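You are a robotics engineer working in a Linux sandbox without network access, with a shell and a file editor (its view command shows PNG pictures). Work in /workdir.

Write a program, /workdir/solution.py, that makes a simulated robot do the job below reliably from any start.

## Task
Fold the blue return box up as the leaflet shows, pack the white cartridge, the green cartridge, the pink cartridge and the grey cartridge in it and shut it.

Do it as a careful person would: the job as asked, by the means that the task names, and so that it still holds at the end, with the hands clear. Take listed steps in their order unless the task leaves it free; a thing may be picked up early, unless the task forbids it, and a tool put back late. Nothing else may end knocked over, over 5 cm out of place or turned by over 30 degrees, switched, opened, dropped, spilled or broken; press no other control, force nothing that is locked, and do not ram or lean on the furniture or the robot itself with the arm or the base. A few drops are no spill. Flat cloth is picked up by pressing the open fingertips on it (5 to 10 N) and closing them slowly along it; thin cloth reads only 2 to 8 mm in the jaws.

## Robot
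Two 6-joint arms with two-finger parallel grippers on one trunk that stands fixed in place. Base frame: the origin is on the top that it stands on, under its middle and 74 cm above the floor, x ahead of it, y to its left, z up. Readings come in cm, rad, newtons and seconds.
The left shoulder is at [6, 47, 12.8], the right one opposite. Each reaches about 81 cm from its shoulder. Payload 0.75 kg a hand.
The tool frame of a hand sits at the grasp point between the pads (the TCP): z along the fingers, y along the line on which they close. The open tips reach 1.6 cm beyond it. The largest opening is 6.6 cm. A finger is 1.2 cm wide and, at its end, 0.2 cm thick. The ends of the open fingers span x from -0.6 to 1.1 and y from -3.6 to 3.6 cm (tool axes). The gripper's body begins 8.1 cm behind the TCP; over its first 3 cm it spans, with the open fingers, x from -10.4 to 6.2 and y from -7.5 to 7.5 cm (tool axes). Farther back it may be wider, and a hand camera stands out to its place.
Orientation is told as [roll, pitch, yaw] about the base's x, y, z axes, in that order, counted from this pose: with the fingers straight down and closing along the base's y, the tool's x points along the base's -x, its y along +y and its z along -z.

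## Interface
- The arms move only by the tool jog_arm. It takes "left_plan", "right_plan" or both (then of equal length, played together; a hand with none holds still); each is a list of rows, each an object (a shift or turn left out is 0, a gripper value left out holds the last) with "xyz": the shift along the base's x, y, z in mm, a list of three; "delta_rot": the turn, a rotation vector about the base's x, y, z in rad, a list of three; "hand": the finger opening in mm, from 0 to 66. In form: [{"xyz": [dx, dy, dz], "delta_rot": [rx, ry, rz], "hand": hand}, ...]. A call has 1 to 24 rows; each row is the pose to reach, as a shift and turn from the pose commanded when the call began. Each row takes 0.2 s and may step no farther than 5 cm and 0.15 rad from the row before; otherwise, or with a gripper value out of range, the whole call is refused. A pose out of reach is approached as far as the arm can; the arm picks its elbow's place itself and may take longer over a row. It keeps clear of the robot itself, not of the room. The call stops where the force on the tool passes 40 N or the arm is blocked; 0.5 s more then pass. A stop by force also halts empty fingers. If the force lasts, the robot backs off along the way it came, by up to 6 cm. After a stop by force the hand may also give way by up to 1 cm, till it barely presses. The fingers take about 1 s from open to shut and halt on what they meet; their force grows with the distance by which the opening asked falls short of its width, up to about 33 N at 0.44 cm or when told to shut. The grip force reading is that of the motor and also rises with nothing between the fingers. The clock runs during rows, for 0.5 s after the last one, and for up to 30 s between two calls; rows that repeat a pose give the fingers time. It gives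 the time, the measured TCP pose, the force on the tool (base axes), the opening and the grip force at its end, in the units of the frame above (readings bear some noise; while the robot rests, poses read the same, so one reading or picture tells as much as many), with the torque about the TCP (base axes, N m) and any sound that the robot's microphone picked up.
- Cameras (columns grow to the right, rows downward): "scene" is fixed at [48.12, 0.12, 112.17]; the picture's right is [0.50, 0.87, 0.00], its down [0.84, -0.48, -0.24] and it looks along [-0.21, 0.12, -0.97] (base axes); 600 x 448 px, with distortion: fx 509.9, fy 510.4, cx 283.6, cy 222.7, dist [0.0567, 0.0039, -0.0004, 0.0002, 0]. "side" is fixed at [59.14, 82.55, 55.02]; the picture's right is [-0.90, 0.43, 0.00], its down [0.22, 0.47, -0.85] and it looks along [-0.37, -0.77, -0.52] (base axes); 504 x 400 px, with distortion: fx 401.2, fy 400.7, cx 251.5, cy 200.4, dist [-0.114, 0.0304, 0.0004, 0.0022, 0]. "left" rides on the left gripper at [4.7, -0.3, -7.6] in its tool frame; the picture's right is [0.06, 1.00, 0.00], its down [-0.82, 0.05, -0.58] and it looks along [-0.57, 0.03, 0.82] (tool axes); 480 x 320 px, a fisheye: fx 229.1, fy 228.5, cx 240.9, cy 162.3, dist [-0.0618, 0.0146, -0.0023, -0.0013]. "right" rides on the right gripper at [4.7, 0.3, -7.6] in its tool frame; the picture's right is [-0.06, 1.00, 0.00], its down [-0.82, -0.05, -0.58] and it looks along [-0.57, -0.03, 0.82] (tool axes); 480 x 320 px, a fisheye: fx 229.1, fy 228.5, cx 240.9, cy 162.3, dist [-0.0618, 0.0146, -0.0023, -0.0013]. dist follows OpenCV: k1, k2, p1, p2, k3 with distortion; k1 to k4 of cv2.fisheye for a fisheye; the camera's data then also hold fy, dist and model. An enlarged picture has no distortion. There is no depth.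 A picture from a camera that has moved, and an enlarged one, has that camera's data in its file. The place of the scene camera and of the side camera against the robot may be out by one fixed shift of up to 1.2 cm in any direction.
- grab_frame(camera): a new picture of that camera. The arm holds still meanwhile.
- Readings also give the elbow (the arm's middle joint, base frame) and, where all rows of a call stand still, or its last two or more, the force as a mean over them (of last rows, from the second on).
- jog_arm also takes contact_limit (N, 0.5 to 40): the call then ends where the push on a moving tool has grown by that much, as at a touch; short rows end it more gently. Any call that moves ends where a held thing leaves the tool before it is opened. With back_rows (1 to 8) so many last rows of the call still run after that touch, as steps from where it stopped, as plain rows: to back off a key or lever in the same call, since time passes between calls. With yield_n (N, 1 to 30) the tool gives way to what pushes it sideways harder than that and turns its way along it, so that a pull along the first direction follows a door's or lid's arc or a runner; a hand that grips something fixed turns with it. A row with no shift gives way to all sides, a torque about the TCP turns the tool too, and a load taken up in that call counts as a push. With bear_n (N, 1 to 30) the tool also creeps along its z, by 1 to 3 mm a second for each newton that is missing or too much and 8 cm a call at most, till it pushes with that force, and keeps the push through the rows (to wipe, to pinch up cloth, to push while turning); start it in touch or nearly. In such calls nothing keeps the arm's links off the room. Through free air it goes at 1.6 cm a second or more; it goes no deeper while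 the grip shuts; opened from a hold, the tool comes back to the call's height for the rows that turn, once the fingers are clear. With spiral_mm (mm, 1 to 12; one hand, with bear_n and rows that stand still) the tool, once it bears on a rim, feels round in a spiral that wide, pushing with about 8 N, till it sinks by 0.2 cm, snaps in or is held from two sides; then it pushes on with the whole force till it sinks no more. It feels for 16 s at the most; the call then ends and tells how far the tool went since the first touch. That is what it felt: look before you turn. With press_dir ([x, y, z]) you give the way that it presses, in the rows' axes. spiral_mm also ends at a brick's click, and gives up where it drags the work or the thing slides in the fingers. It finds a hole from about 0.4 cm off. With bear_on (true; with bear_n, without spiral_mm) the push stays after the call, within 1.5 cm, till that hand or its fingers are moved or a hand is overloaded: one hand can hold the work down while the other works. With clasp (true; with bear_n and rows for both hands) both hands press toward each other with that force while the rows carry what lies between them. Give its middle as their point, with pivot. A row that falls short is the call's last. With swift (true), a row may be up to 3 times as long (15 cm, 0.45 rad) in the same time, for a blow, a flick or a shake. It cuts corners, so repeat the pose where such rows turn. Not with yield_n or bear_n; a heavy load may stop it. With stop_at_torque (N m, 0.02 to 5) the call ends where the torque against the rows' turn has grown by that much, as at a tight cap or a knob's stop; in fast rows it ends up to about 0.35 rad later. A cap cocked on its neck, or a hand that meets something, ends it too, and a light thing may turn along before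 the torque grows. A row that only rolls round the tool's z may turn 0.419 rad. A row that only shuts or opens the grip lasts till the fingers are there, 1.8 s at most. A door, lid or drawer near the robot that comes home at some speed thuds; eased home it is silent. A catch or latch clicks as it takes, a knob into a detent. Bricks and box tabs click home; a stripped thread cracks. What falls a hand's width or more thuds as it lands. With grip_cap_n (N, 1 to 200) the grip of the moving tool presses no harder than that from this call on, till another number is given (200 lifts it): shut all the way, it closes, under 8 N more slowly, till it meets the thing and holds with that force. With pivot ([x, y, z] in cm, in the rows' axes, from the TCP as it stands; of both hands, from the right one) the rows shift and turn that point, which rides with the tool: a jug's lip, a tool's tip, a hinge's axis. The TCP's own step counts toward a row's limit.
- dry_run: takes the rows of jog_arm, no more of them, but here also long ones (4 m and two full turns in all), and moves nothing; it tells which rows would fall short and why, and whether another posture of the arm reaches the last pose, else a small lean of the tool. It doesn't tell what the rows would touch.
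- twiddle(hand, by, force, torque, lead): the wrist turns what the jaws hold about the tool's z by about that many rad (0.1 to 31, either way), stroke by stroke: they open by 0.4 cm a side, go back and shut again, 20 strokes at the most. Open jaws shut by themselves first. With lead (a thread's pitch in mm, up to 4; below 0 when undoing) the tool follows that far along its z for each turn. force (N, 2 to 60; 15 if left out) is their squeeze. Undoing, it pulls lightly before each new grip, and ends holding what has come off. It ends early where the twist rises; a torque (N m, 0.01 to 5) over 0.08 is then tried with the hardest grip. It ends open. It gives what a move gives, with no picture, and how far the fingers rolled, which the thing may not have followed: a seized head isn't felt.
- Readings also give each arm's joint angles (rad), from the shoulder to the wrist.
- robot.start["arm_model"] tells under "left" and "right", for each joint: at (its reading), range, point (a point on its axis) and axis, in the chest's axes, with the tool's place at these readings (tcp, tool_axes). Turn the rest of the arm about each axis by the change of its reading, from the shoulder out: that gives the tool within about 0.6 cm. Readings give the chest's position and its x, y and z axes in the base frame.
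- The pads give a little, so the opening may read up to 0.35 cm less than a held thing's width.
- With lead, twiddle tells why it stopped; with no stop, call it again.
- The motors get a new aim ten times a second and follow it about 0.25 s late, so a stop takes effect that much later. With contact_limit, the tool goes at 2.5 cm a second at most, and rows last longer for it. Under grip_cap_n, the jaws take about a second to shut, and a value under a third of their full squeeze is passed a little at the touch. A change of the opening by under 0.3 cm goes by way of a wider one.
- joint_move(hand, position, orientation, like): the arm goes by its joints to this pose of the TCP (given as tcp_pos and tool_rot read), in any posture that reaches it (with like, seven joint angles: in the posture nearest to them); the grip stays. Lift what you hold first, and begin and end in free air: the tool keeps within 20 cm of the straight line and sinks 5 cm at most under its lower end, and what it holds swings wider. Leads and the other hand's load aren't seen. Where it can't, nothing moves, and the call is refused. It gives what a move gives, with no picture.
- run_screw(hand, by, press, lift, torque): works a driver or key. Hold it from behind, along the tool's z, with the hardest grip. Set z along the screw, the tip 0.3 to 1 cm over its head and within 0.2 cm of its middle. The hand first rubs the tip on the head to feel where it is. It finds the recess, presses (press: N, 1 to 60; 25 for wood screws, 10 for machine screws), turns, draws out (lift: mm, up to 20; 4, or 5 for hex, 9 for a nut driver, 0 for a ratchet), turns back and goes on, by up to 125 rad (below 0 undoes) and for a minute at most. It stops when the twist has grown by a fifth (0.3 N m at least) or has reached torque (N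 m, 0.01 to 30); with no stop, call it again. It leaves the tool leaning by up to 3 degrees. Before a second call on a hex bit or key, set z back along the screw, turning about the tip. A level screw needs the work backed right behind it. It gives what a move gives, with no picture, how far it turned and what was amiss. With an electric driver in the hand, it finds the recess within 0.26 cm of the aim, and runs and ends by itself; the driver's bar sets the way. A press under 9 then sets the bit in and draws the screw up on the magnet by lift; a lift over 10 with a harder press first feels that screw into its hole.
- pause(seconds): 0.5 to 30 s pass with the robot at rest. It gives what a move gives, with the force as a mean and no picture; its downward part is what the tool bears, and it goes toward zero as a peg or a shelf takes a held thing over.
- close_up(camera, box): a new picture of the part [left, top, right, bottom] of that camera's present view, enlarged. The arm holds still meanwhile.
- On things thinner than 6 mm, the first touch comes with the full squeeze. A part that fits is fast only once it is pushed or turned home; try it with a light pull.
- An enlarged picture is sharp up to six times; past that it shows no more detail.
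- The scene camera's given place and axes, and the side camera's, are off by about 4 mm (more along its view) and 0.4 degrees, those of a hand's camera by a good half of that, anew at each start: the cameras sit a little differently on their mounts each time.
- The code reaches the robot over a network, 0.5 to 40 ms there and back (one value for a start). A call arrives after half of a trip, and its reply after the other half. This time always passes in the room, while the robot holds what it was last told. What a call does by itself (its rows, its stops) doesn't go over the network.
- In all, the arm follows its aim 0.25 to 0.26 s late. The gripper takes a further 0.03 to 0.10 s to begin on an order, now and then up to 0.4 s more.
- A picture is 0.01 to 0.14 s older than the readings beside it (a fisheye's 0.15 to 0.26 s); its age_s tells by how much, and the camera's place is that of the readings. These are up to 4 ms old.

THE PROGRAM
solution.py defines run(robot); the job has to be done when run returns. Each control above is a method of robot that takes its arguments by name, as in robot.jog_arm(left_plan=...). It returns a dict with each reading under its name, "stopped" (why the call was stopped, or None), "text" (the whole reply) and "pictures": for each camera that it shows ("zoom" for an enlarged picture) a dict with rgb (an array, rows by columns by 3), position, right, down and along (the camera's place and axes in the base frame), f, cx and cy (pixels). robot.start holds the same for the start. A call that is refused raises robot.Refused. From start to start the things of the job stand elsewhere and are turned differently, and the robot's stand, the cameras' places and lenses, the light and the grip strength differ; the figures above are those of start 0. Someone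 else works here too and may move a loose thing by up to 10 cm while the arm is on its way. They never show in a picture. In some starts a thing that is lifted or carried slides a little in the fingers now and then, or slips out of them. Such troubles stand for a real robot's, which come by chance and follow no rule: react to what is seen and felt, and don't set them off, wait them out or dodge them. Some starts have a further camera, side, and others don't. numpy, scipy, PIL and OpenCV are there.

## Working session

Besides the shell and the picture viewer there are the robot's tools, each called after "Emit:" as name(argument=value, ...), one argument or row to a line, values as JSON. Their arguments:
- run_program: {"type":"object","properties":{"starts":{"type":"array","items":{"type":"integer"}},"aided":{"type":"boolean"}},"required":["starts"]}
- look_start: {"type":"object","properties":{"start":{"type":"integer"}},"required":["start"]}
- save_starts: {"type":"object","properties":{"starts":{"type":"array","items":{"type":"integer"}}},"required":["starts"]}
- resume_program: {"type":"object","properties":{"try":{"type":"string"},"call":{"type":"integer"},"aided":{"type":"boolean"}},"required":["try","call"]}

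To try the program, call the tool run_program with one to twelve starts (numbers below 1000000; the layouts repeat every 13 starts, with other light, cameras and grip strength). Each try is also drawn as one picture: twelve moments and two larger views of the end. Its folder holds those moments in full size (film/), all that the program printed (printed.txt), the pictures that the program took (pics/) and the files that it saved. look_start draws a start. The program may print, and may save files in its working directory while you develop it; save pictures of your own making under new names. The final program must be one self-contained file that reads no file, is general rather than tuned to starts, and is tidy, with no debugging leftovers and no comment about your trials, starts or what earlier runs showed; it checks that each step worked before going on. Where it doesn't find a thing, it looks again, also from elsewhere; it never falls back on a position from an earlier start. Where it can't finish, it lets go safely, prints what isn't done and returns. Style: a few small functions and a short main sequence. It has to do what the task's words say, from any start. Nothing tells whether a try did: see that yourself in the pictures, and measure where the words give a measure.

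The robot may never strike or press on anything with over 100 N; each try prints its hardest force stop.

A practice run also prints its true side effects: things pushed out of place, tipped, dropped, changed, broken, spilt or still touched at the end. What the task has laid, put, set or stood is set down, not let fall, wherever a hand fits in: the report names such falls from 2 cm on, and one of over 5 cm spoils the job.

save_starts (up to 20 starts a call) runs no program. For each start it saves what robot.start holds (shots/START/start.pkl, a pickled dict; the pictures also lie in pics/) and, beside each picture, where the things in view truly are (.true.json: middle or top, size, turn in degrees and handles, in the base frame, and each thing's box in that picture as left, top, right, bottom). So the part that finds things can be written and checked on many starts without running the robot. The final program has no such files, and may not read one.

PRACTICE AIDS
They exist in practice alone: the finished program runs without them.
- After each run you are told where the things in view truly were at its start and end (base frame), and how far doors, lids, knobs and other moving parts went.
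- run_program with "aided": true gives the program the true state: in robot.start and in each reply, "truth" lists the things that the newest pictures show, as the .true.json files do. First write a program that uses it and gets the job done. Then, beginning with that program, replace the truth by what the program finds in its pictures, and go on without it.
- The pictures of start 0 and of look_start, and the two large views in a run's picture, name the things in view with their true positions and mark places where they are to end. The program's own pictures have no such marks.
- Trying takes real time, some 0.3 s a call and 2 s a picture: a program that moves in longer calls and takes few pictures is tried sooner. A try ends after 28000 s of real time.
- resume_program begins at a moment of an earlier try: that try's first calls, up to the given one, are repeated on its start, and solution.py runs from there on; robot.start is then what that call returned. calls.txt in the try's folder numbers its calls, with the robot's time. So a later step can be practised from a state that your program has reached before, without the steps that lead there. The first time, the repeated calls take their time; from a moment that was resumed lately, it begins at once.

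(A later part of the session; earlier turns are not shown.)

```bash
cd /workdir; ls dev/n; wc -l dev/n/*
```

```text
1_arms.py
2_vision.py
3_steps.py
4_main.py
dbg.py
mk.sh
t_cal.py
  247 dev/n/1_arms.py
  278 dev/n/2_vision.py
  329 dev/n/3_steps.py
    9 dev/n/4_main.py
   91 dev/n/dbg.py
   18 dev/n/mk.sh
   23 dev/n/t_cal.py
  995 total
```

```bash
cd /workdir; cat dev/n/1_arms.py
```

```text
"""Folds the blue return box, packs the four cartridges in it and shuts it. Lengths are in cm."""
import re

import cv2
import numpy as np
from scipy.optimize import least_squares
from scipy.spatial.transform import Rotation

X, Y, Z = np.eye(3)
LEFT, RIGHT = SIDES = ("left", "right")
SHOULDER = {LEFT: np.array([6, 47, 12.8]), RIGHT: np.array([6, -47, 12.8])}
UPPER_ARM, FOREARM, WRIST, ELBOW_CRANK = 30.6, 30.0, 20.0, .1974
TIP, OPEN = 1.6, 6.6
HANGING = np.diag([-1., 1, -1])


class Failed(Exception):
    """A step did not come off."""


# ---------------------------------------------------------------- poses: (position, tool axes)

def unit(v):
    return np.asarray(v, float) / (np.linalg.norm(v, axis=-1, keepdims=True) + 1e-12)


def rot(v):
    return Rotation.from_rotvec(v).as_matrix()


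def rotvec(R):
    return Rotation.from_matrix(R).as_rotvec()


def slope(toward, degrees):
    """The direction that dips by so many degrees below a level one."""
    return np.cos(np.radians(degrees)) * toward - np.sin(np.radians(degrees)) * Z


def aimed(along, mount):
    """Tool axes with the fingers along the first direction and the gripper's bulky side toward the second."""
    z = unit(along)
    x = -unit(mount - z * (z @ mount))
    return np.column_stack([x, np.cross(z, x), z])


def tip_at(point, R, gap=0., finger=-Z):
    """The pose that puts a fingertip (the one on the given side, by default the lower) on a point."""
    side = np.sign(np.round(R[:, 1] @ finger, 1))
    return point - R @ [.25, side * gap / 2, TIP], R


def shifted(pose, by):
    return pose[0] + by, pose[1]


def backed(pose, by):
    return shifted(pose, -by * pose[1][:, 2])


def twisted(pose, twist):
    return pose[0] + twist[:3], rot(twist[3:]) @ pose[1]


def between(a, b):
    """The twist that leads from one pose to another."""
    return np.r_[b[0] - a[0], rotvec(b[1] @ a[1].T)]


def line(a, b, step=3., rows=1):
    """Poses from a (left out) to b."""
    twist = between(a, b)
    count = int(np.ceil(max(rows, np.linalg.norm(twist[:3]) / step, np.linalg.norm(twist[3:]) / .1)))
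    return [twisted(a, twist * k / count) for k in range(1, count + 1)]


# ---------------------------------------------------------------- the arms

def joints(side, pose, raised):
    """The joints' angles at a pose, the wrist bent up (raised) or down, and the tool's twist for a turn of each."""
    p, R = pose
    shoulder, wrist = SHOULDER[side], p - WRIST * R[:, 2]
    d = wrist - shoulder
    out = unit([d[0], d[1], 0])
    far = min(np.linalg.norm(d), UPPER_ARM + FOREARM - .01)
    lift = np.arctan2(d[2], d @ out) + np.arccos((UPPER_ARM**2 + far**2 - FOREARM**2) / (2 * UPPER_ARM * far))
    bend = np.arccos((UPPER_ARM**2 + FOREARM**2 - far**2) / (2 * UPPER_ARM * FOREARM))
    elbow = shoulder + UPPER_ARM * (np.cos(lift) * out + np.sin(lift) * Z)
    along, across = -np.cos(lift + bend) * out - np.sin(lift + bend) * Z, np.cross(Z, out)
    below, way, mirror = np.cross(across, along), -1 if raised else 1, -1 if side == LEFT else 1
    pitch = way * np.arccos(np.clip(R[:, 2] @ along, -1, 1))
    swivel = np.arctan2(way * R[:, 2] @ across, way * R[:, 2] @ below)
    x = rot(along * swivel) @ rot(across * pitch) @ below
    roll = np.arctan2(np.cross(x, R[:, 0]) @ R[:, 2], x @ R[:, 0])
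    angles = [mirror * np.arctan2(d[1], d[0]), np.pi / 2 - lift - ELBOW_CRANK, np.pi - bend + ELBOW_CRANK,
              mirror * swivel, pitch, mirror * roll]
    axes = np.array([mirror * Z, across, across, mirror * along, rot(along * swivel) @ across, mirror * R[:, 2]])
    points = np.array([shoulder, shoulder, elbow, wrist, wrist, wrist])
    return np.array(angles), np.hstack([np.cross(axes, p - points), axes]).T


class Arm:
    """One arm's true pose and aim, with allowances for its joints' offsets, sag and friction."""

    def __init__(self, side, reading):
        self.side = side
        self.errors = np.zeros(15)  # six joints' offsets, the shift of its foot, the shift and turn of its camera
        self.sag, self.drag, self.adrift = np.zeros(6), np.zeros(3), False
        self.read(reading)
        self.aim = self.sent = self.pose

    def read(self, reading):
        turn = Rotation.from_euler("xyz", reading[self.side + "_tool_rot"]).as_matrix()
        self.told = np.array(reading[self.side + "_tcp_pos"]), turn @ HANGING
        self.raised = reading[self.side + "_joint angles"][5] < 0
        self.gap = reading[self.side + "_finger_gap"]

    def error(self, pose, raised):
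        """The twist from where the tool is read to where it is."""
        return joints(self.side, pose, raised)[1] @ self.errors[:6] + np.r_[self.errors[6:9], 0, 0, 0]

    @property
    def pose(self):
        return twisted(self.told, self.error(self.told, self.raised))

    def lead(self, pose):
        """The twist by which a command has to lead this pose, apart from the sag."""
        reach = np.linalg.norm((backed(pose, 10)[0] - SHOULDER[self.side])[:2])
        friction = joints(self.side, pose, self.raised)[1][:, :3] @ (self.drag * [.0035, .00033 * reach, .007])
        return friction - self.error(pose, self.raised)

    def command(self, pose):
        """The pose to ask for so that the tool gets from its last aim to this one."""
        turn = joints(self.side, pose, self.raised)[0] - joints(self.side, self.aim, self.raised)[0]
        self.drag = np.clip(self.drag + turn[:3] / .002, -1, 1)
        self.aim = pose
        return twisted(pose, self.sag + self.lead(pose))

    def guess(self):
        """After the robot has changed its command by itself: takes the present pose as the aim."""
        self.aim = self.pose
        self.sent, self.adrift = self.command(self.aim), True

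    def learn(self):
        """In free air: takes the present pose as the aim and keeps what it lags behind the command."""
        if self.adrift:
            self.guess()
        self.aim, self.adrift = self.pose, False
        self.sag = between(self.aim, self.sent) - self.lead(self.aim)

    def rows(self, path):
        """Rows for jog_arm that lead through the poses."""
        rows, start = [], self.sent
        for pose in path:
            step = between(self.sent, self.command(pose))
            excess = max(1, np.linalg.norm(step[:3]) / 4.9, np.linalg.norm(step[3:]) / .148)
            self.sent = twisted(self.sent, step / excess)
            twist = between(start, self.sent)
            rows.append({"xyz": (10 * twist[:3]).tolist(), "delta_rot": twist[3:].tolist()})
        return rows


class Bot:
    """The robot's moves, in true poses."""

    def __init__(self, robot):
        self.robot = robot
        self.arms = {side: Arm(side, robot.start) for side in SIDES}
        self.clicked, self.short = False, False

    def call(self, name, **args):
        reply = getattr(self.robot, name)(**args)
        if "left_tcp_pos" in reply:
            for arm in self.arms.values():
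                arm.read(reply)
            self.clicked |= "click" in reply["text"]
            self.short = "out of reach" in reply["text"]
        return reply

    def play(self, paths, gaps=None, **options):
        """Runs the hands through lists of poses; returns why it ended early, if it did."""
        done, count = 0, max(map(len, paths.values()))
        while done < count:
            part = range(done, min(done + 24, count))
            plans = {side + "_plan": self.arms[side].rows([path[min(k, len(path) - 1)] for k in part])
                     for side, path in paths.items()}
            for side, gap in (gaps or {}).items():
                for row, k in zip(plans[side + "_plan"], part):
                    row["hand"] = 10. * np.broadcast_to(gap, count)[k]
            stopped = self.call("jog_arm", **plans, **options)["stopped"]
            for arm in map(self.arms.get, paths):
                if stopped:
                    arm.sent, arm.aim, arm.adrift = arm.told, arm.pose, False
                elif self.short or "bear_n" in options:
                    arm.guess()
            if stopped and "held thing left" in stopped:
                done += int(re.search(r"row (\d+)", stopped)[1])
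            elif stopped or self.short:
                return stopped or "out of reach"
            else:
                done = part.stop
        return None

    def move(self, side, poses, gap=None, step=3.):
        """Straight lines through the poses."""
        path = [self.arms[side].aim]
        for pose in poses:
            path += line(path[-1], pose, step)
        return self.play({side: path[1:]}, None if gap is None else {side: gap})

    def shift(self, side, *shifts, gap=None, step=3.):
        """Straight lines through shifts from where the hand is."""
        return self.move(side, [shifted(self.arms[side].aim, by) for by in shifts], gap, step)

    def follow(self, side, keys, pose):
        """Runs through the poses given by rows of key values, the last of which is the opening."""
        values = np.concatenate([np.linspace(a, b, 5)[1:] for a, b in zip(keys, keys[1:])])
        return self.play({side: [pose(*value) for value in values]}, {side: values[:, -1]})

    def grip(self, side, gap=0.):
        self.play({side: [self.arms[side].aim] * 6}, {side: gap})
        return self.arms[side].gap

    def bear(self, side, force, rows=7, **options):
        """Lets the hand down on what is under it."""
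        return self.play({side: [self.arms[side].aim] * rows}, bear_n=force, press_dir=[0, 0, -1], **options)

    def swing(self, side, pose, raised=False):
        """By the joints, through free air."""
        arm = self.arms[side]
        p, R = goal = twisted(pose, -arm.error(pose, raised))
        before, after = joints(side, arm.told, arm.raised)[0], joints(side, goal, raised)[0]
        self.call("joint_move", hand=side, position=p.tolist(), like=np.insert(after, 2, 0).tolist(),
                  orientation=Rotation.from_matrix(R @ HANGING).as_euler("xyz").tolist())
        arm.sent, arm.drag, arm.adrift = goal, np.sign(after - before)[:3], False
        arm.learn()

    def settle(self, side):
        """In free air: makes up for what the tool still lacks of its aim."""
        arm = self.arms[side]
        goal = arm.aim
        for _ in range(4):
            arm.learn()
            if np.linalg.norm(goal[0] - arm.pose[0]) < .12 or self.short:
                return
            self.play({side: [goal] * 2})
        arm.learn()
```

```bash
cd /workdir; cat dev/n/2_vision.py
```

```text
# ---------------------------------------------------------------- the box

CARD = .3


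def box_panels():
    """name -> (parent, a point on the crease, the direction away from it, outline), all in the flat blank."""
    def mirrored(half):
        return half + [(-u, v) for u, v in reversed(half)]
    panels = {
        "base": (None, (0, 0), (1, 0), mirrored([(10.8, -6.65), (10.8, 6.65)])),
        "front": ("base", (0, -6.65), (0, -1),
                  mirrored([(.4, -12), (.85, -12.35), (1.1, -13.03), (10.6, -13.03), (10.6, -6.65)])),
        "back": ("base", (0, 6.65), (0, 1), mirrored([(10.6, 6.65), (10.6, 13.03)])),
        "lid": ("back", (0, 13.03), (0, 1), mirrored([(9.85, 13.03), (9.85, 26.05)])),
        "tuck": ("lid", (0, 26), (0, 1), mirrored([(9.45, 26), (9.4, 30), (8.85, 31.25), (7.5, 31.8)]))}
    ear = [(10.47, 7), (16.45, 7), (16.83, 7.35), (16.83, 11.2), (14.37, 12.56), (10.47, 12.84)]
    wing = [(9.73, 13.27), (10.7, 13.4), (11.6, 13.8), (12.95, 15), (14.15, 16.8), (15.2, 18.8), (15.2, 23.5),
            (9.73, 25.4)]
    for end in (1, -1):
        for name, parent, crease, outline in (
                ("outer", "base", 10.8, [(10.8, -6.83), (17.2, -6.83), (17.2, 6.83), (10.8, 6.83)]),
                ("top", ("outer", end), 17.13, [(17.13, -6.4), (17.77, -6.4), (17.77, 6.4), (17.13, 6.4)]),
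                ("inner", ("top", end), 17.77, [(17.77, -6.4), (24.05, -6.1), (24.05, 6.1), (17.77, 6.4)]),
                ("back ear", "back", 10.47, ear),
                ("front ear", "front", 10.47, [(u, -v) for u, v in ear]),
                ("wing", "lid", 9.73, wing)):
            panels[name, end] = parent, (end * crease, 0), (end, 0), [(end * u, v) for u, v in outline]
    return panels


PANELS = box_panels()
STENCILS = np.array([cv2.fillPoly(np.zeros((700, 700), np.uint8), [np.int32(np.round((np.array(outline) + 35) * 10))], 1)
                     for *_, outline in PANELS.values()])


def on_panel(index, points):
    """Whether points of the flat blank lie on the panels with these numbers."""
    cell = np.clip(np.round((points[..., :2] + 35) * 10), 0, 699).astype(int)
    return STENCILS[index, cell[..., 1], cell[..., 0]] > 0


def rim_points():
    """Points round every panel of the flat blank: panel's number, place, outward direction, whether on a cut edge."""
    rows = []
    for index, (*_, outline) in enumerate(PANELS.values()):
        corners = np.array(outline, np.float32)
        way = np.sign(cv2.contourArea(corners, True))
        for a, b in zip(corners, np.roll(corners, -1, 0)):
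            count = max(1, int(np.linalg.norm(b - a) / .4))
            out = way * unit([b[1] - a[1], a[0] - b[0], 0])
            rows += [(index, [*a + (b - a) * (k + .5) / count, CARD / 2], out) for k in range(count)]
    index, points, out = map(np.array, zip(*rows))
    return index, points, out, ~on_panel(np.arange(len(PANELS))[:, None], points + .12 * out).any(0)


RIM_PANEL, RIM, RIM_OUT, RIM_CUT = rim_points()


class Box:
    """Where the box lies (u runs along its length, v toward its lid) and by how many degrees its panels are folded."""

    def __init__(self, x, y, yaw, folds=None):
        self.place, self.folds = np.array([x, y, yaw], float), dict(folds or {})
        self.R, self.origin = rot(Z * np.radians(yaw)), np.array([x, y, 0.])
        self.U, self.V = self.R[:, 0], self.R[:, 1]

    def __call__(self, u, v, z):
        return self.origin + self.R @ [u, v, z]

    def folded(self, folds):
        return Box(*self.place, self.folds | folds)

    def frames(self):
        """For every panel, the turn and shift that take it from the flat blank to where it is."""
        frames = {None: (self.R, self.origin)}
        turns = rot([np.radians(self.folds.get(name, 0)) * np.array([away[1], -away[0], 0])
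                     for name, (_, _, away, _) in PANELS.items()])
        for (name, (parent, crease, *_)), turn in zip(PANELS.items(), turns):
            (R, t), crease = frames[parent], np.array([*crease, CARD / 2])
            frames[name] = R @ turn, t + R @ (crease - turn @ crease)
        return [np.array(part) for part in zip(*map(frames.get, PANELS))]

    def rim(self):
        """The rim points, their outward directions and the normals of their panels."""
        R, t = (part[RIM_PANEL] for part in self.frames())
        return np.einsum("nij,nj->ni", R, RIM) + t, np.einsum("nij,nj->ni", R, RIM_OUT), R[:, :, 2]

    def depth(self, eye, points):
        """How far from the eye the lines of sight through these points meet the card."""
        R, t = self.frames()
        start, rays = np.einsum("kji,kj->ki", R, eye - t)[:, None], unit(points - eye) @ R
        far = (CARD / 2 - start[..., 2]) / (rays[..., 2] + 1e-9)
        met = (far > 0) & on_panel(np.arange(len(PANELS))[:, None], start + far[..., None] * rays)
        return np.where(met, far, np.inf).min(0)


# ---------------------------------------------------------------- seeing

class View:
    """A picture with its camera's place."""

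    def __init__(self, picture, pose=None):
        self.picture = picture
        self.eye, self.axes = pose or (np.array(picture["position"]),
                                       np.column_stack([picture[key] for key in ("right", "down", "along")]))

    def pixels(self, points):
        x, y, z = np.moveaxis((points - self.eye) @ self.axes, -1, 0)
        lens, k = self.picture, self.picture.get("dist")
        if lens.get("model") == "fisheye":
            angle = np.arctan2(np.hypot(x, y), z)
            scale = angle * np.polyval([*k[::-1], 1], np.minimum(angle, 1.5)**2) / (np.hypot(x, y) + 1e-9)
        else:
            scale = 1 / np.maximum(z, .001)
            if k is not None:
                scale = scale * np.polyval([k[4], k[1], k[0], 1], np.minimum((x * x + y * y) * scale**2, 1))
        return np.stack([lens["f"] * x * scale + lens["cx"], lens.get("fy", lens["f"]) * y * scale + lens["cy"]], -1)

    def colours(self, points):
        """The colours at a table of points; black outside the picture."""
        return cv2.remap(np.float32(self.picture["rgb"]), np.float32(self.pixels(points)), None, cv2.INTER_LINEAR)


def blueness(rgb):
    return (rgb[..., 2] - rgb[..., 0]) / (rgb[..., 2] + rgb[..., 0] + 12)


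def find_edges(view, box, reach, among=True):
    """Looks for the end of the blue near the rim points where it should show.

    Returns their numbers, their shifts to the face in view, and the planes of sight through the edges found."""
    points, out, normal = box.rim()
    face = normal * np.sign(((view.eye - points) * normal).sum(1))[:, None]
    points = points + CARD / 2 * face
    far, sight = np.linalg.norm(points - view.eye, axis=1), unit(points - view.eye)
    across = unit(np.cross(sight, np.cross(out, normal)))
    cut_shows = RIM_CUT & ((out * sight).sum(1) < -.3)
    across *= np.sign((across * (out - face * cut_shows[:, None])).sum(1))[:, None]
    behind = box.depth(view.eye, points + .5 * across) - far
    shows = among & (box.depth(view.eye, points) > far - .1) & (np.isinf(behind) | cut_shows & (behind > 1))
    index = np.nonzero(shows & (sight @ view.axes[:, 2] > .4) & (far > 4))[0]
    if not len(index):
        return index, np.zeros((0, 3)), np.zeros((0, 3))
    points, across, along = points[index], across[index], np.cross(out, normal)[index]
    step = np.maximum(.5 * far[index] / view.picture["f"], .04)[:, None]
    at = np.arange(-int(reach / step.min()) - 5, int(reach / step.min()) + 6) * step
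    rgb = sum(view.colours((points + k * along)[:, None] + at[..., None] * across[:, None]) for k in (-.15, 0, .15)) / 3
    blue, excess, at = blueness(rgb), rgb[..., 2] - rgb[..., 0], at[:, 4:-4]
    ends = (blue[:, :-8] > .2) & (blue[:, 8:] < .12) & (rgb[:, 8:, 0] > np.maximum(rgb[:, :-8, 0] + 10, 55))
    drop = (excess[:, 2:-6] - excess[:, 6:-2]) * ends * (np.abs(at) <= reach)
    best = (drop * (1 - .5 * np.abs(at) / reach)).argmax(1)[:, None]
    peak = np.take_along_axis(drop, best, 1)
    weight = np.maximum(drop - peak / 2, 0) * (np.abs(np.arange(drop.shape[1]) - best) < 4)
    edge = points + ((weight * at).sum(1) / (weight.sum(1) + 1e-9))[:, None] * across
    planes = unit(np.cross(edge - view.eye, along)) @ view.axes / (.07 + step)
    found = peak[:, 0] > 8
    return index[found], CARD / 2 * face[index[found]], planes[found]


def fit(world, start, spread, reaches):
    """Adjusts numbers till the box and views made of them by world() agree; returns them and how many points do."""
    values = start = np.array(start, float)
    for reach in reaches:
        box, views = world(values)
        edges, soft = [find_edges(view, box, reach) for view in views], max(1, 2 * reach)

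        def misfit(trial):
            box, views = world(trial)
            rim = box.rim()[0]
            off = np.concatenate([(((rim[index] + face - view.eye) @ view.axes) * planes).sum(1)
                                  for view, (index, face, planes) in zip(views, edges)])
            return np.r_[np.sign(off) * soft * np.sqrt(np.log1p((off / soft)**2)), (trial - start) / spread]
        result = least_squares(misfit, values, x_scale=spread, max_nfev=10)
        values = result.x
    return values, int((np.abs(result.fun[:-len(start)]) < 1.1).sum())


def track(views, box):
    """The box's place and folds, from a near guess."""
    def world(values):
        return Box(*values[:3], dict(zip(box.folds, values[3:]))), views
    values, count = fit(world, [*box.place, *box.folds.values()], [2, 2, 6] + [6] * len(box.folds), (1.6, .8, .4))
    return world(values)[0], count


def table_grid(cell, height):
    xs, ys = np.arange(-30, 75, cell), np.arange(-65, 70, cell)
    return np.stack(np.broadcast_arrays(xs[:, None], ys, height), -1)


def search(view, box, turns):
    """The box's rough place anywhere on the table, from its silhouette, trying these turns from its last yaw."""
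    grid = table_grid(.5, CARD)
    rgb = view.colours(grid)
    seen = np.float32(np.where(blueness(rgb) > .22, 1, np.where(rgb[..., 0] > 90, -1, -.1)))
    best = (-np.inf,)
    for turn in turns:
        points = Box(*box.place + [0, 0, turn], box.folds).rim()[0] - view.eye
        cells = (view.eye - points * view.eye[2] / points[:, 2:] - box.origin)[:, 1::-1] / .5 + 70
        shape = np.zeros((141, 141), np.float32)
        for index in range(len(PANELS)):
            cv2.fillPoly(shape, [np.int32(np.round(cells[RIM_PANEL == index]))], 1)
        score = cv2.matchTemplate(seen, 2 * shape - cv2.dilate(shape, np.ones((9, 9))), cv2.TM_CCORR)
        i, j = np.unravel_index(score.argmax(), score.shape)
        best = max(best, (score[i, j] / shape.sum(), *grid[i + 70, j + 70, :2], box.place[2] + turn))
    return Box(*best[1:], box.folds)


def best_fold(views, box, name, angles):
    """Which of these angles of a panel lays most of the rim that turns with it on edges."""
    turning = np.abs(box.folded({name: 0}).rim()[0] - box.folded({name: 90}).rim()[0]).max(1) > 1
    return max(angles, key=lambda angle: sum(len(find_edges(view, box.folded({name: angle}), .3, turning)[0])
                                             for view in views))


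def on_hand(picture, told, twists, errors):
    """The view of a hand's camera, given the pose read, its joints' twists and the arm's errors."""
    view, (p, R) = View(picture), twisted(told, twists @ errors[:6] + np.r_[errors[6:9], 0, 0, 0])
    eye = p + R @ ((view.eye - told[0]) @ told[1] + errors[9:12])
    return View(picture, (eye, R @ rot(errors[12:]) @ told[1].T @ view.axes))


ERROR_SPREAD = np.r_[[.04] * 6, [1.] * 3, [.3] * 3, [.005] * 3]


def arm_errors(shots, box):
    """An arm's errors, from its camera's shots of the flat blank."""
    return fit(lambda errors: (box, [on_hand(*shot, errors) for shot in shots]), np.zeros(15), ERROR_SPREAD,
               (4, 2.5, 1.2, .6, .3))


class Worker(Bot):
    """The robot with its eyes, and what it knows of the box."""

    def __init__(self, robot):
        super().__init__(robot)
        self.box, self.scene_rise = None, 0.

    def scene_view(self, points=None, margin=0):
        """The scene camera's view, enlarged round these points if any are given."""
        if points is None:
            self.scene = picture = self.call("grab_frame", camera="scene")["pictures"]["scene"]
        else:
            pixels = View(self.scene).pixels(np.vstack([points + margin * way for way in (X, -X, Y, -Y)]))
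            size = self.scene["rgb"].shape[1::-1]
            box = np.r_[np.clip(pixels.min(0), 0, np.subtract(size, 40)), np.clip(pixels.max(0), 40, size)]
            picture = self.call("close_up", camera="scene", box=box.astype(int).tolist())["pictures"]["zoom"]
        view = View(picture)
        return View(picture, (view.eye + self.scene_rise * Z, view.axes))

    def shot(self, side):
        """A hand camera's picture, with the pose read and the joints' twists."""
        arm = self.arms[side]
        self.call("pause", seconds=.5)
        return self.call("grab_frame", camera=side)["pictures"][side], arm.told, joints(side, arm.told, arm.raised)[1]

    def hand_view(self, side):
        return on_hand(*self.shot(side), self.arms[side].errors)

    def expect(self, folds):
        self.box = self.box.folded(folds)

    def look(self, *sides, unsure=None):
        """Measures the box anew, trying out angles for the unsure panels; returns how far it has moved."""
        views = [self.hand_view(side) for side in sides] + [self.scene_view(self.box.rim()[0], 7)]
        box, count = track(views, self.box)
        rough = search(views[-1], self.box, range(-32, 33, 4))
        if np.abs(rough.place - box.place).max() > 2:
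            box, count = max((box, count), track(views, rough), key=lambda result: result[1])
        for name, angles in (unsure or {}).items():
            box = box.folded({name: best_fold(views, box, name, angles)})
        if unsure:
            box, count = track(views, box)
        moved, self.box = np.linalg.norm((box.place - self.box.place) * [1, 1, .2]), box
        return moved
```

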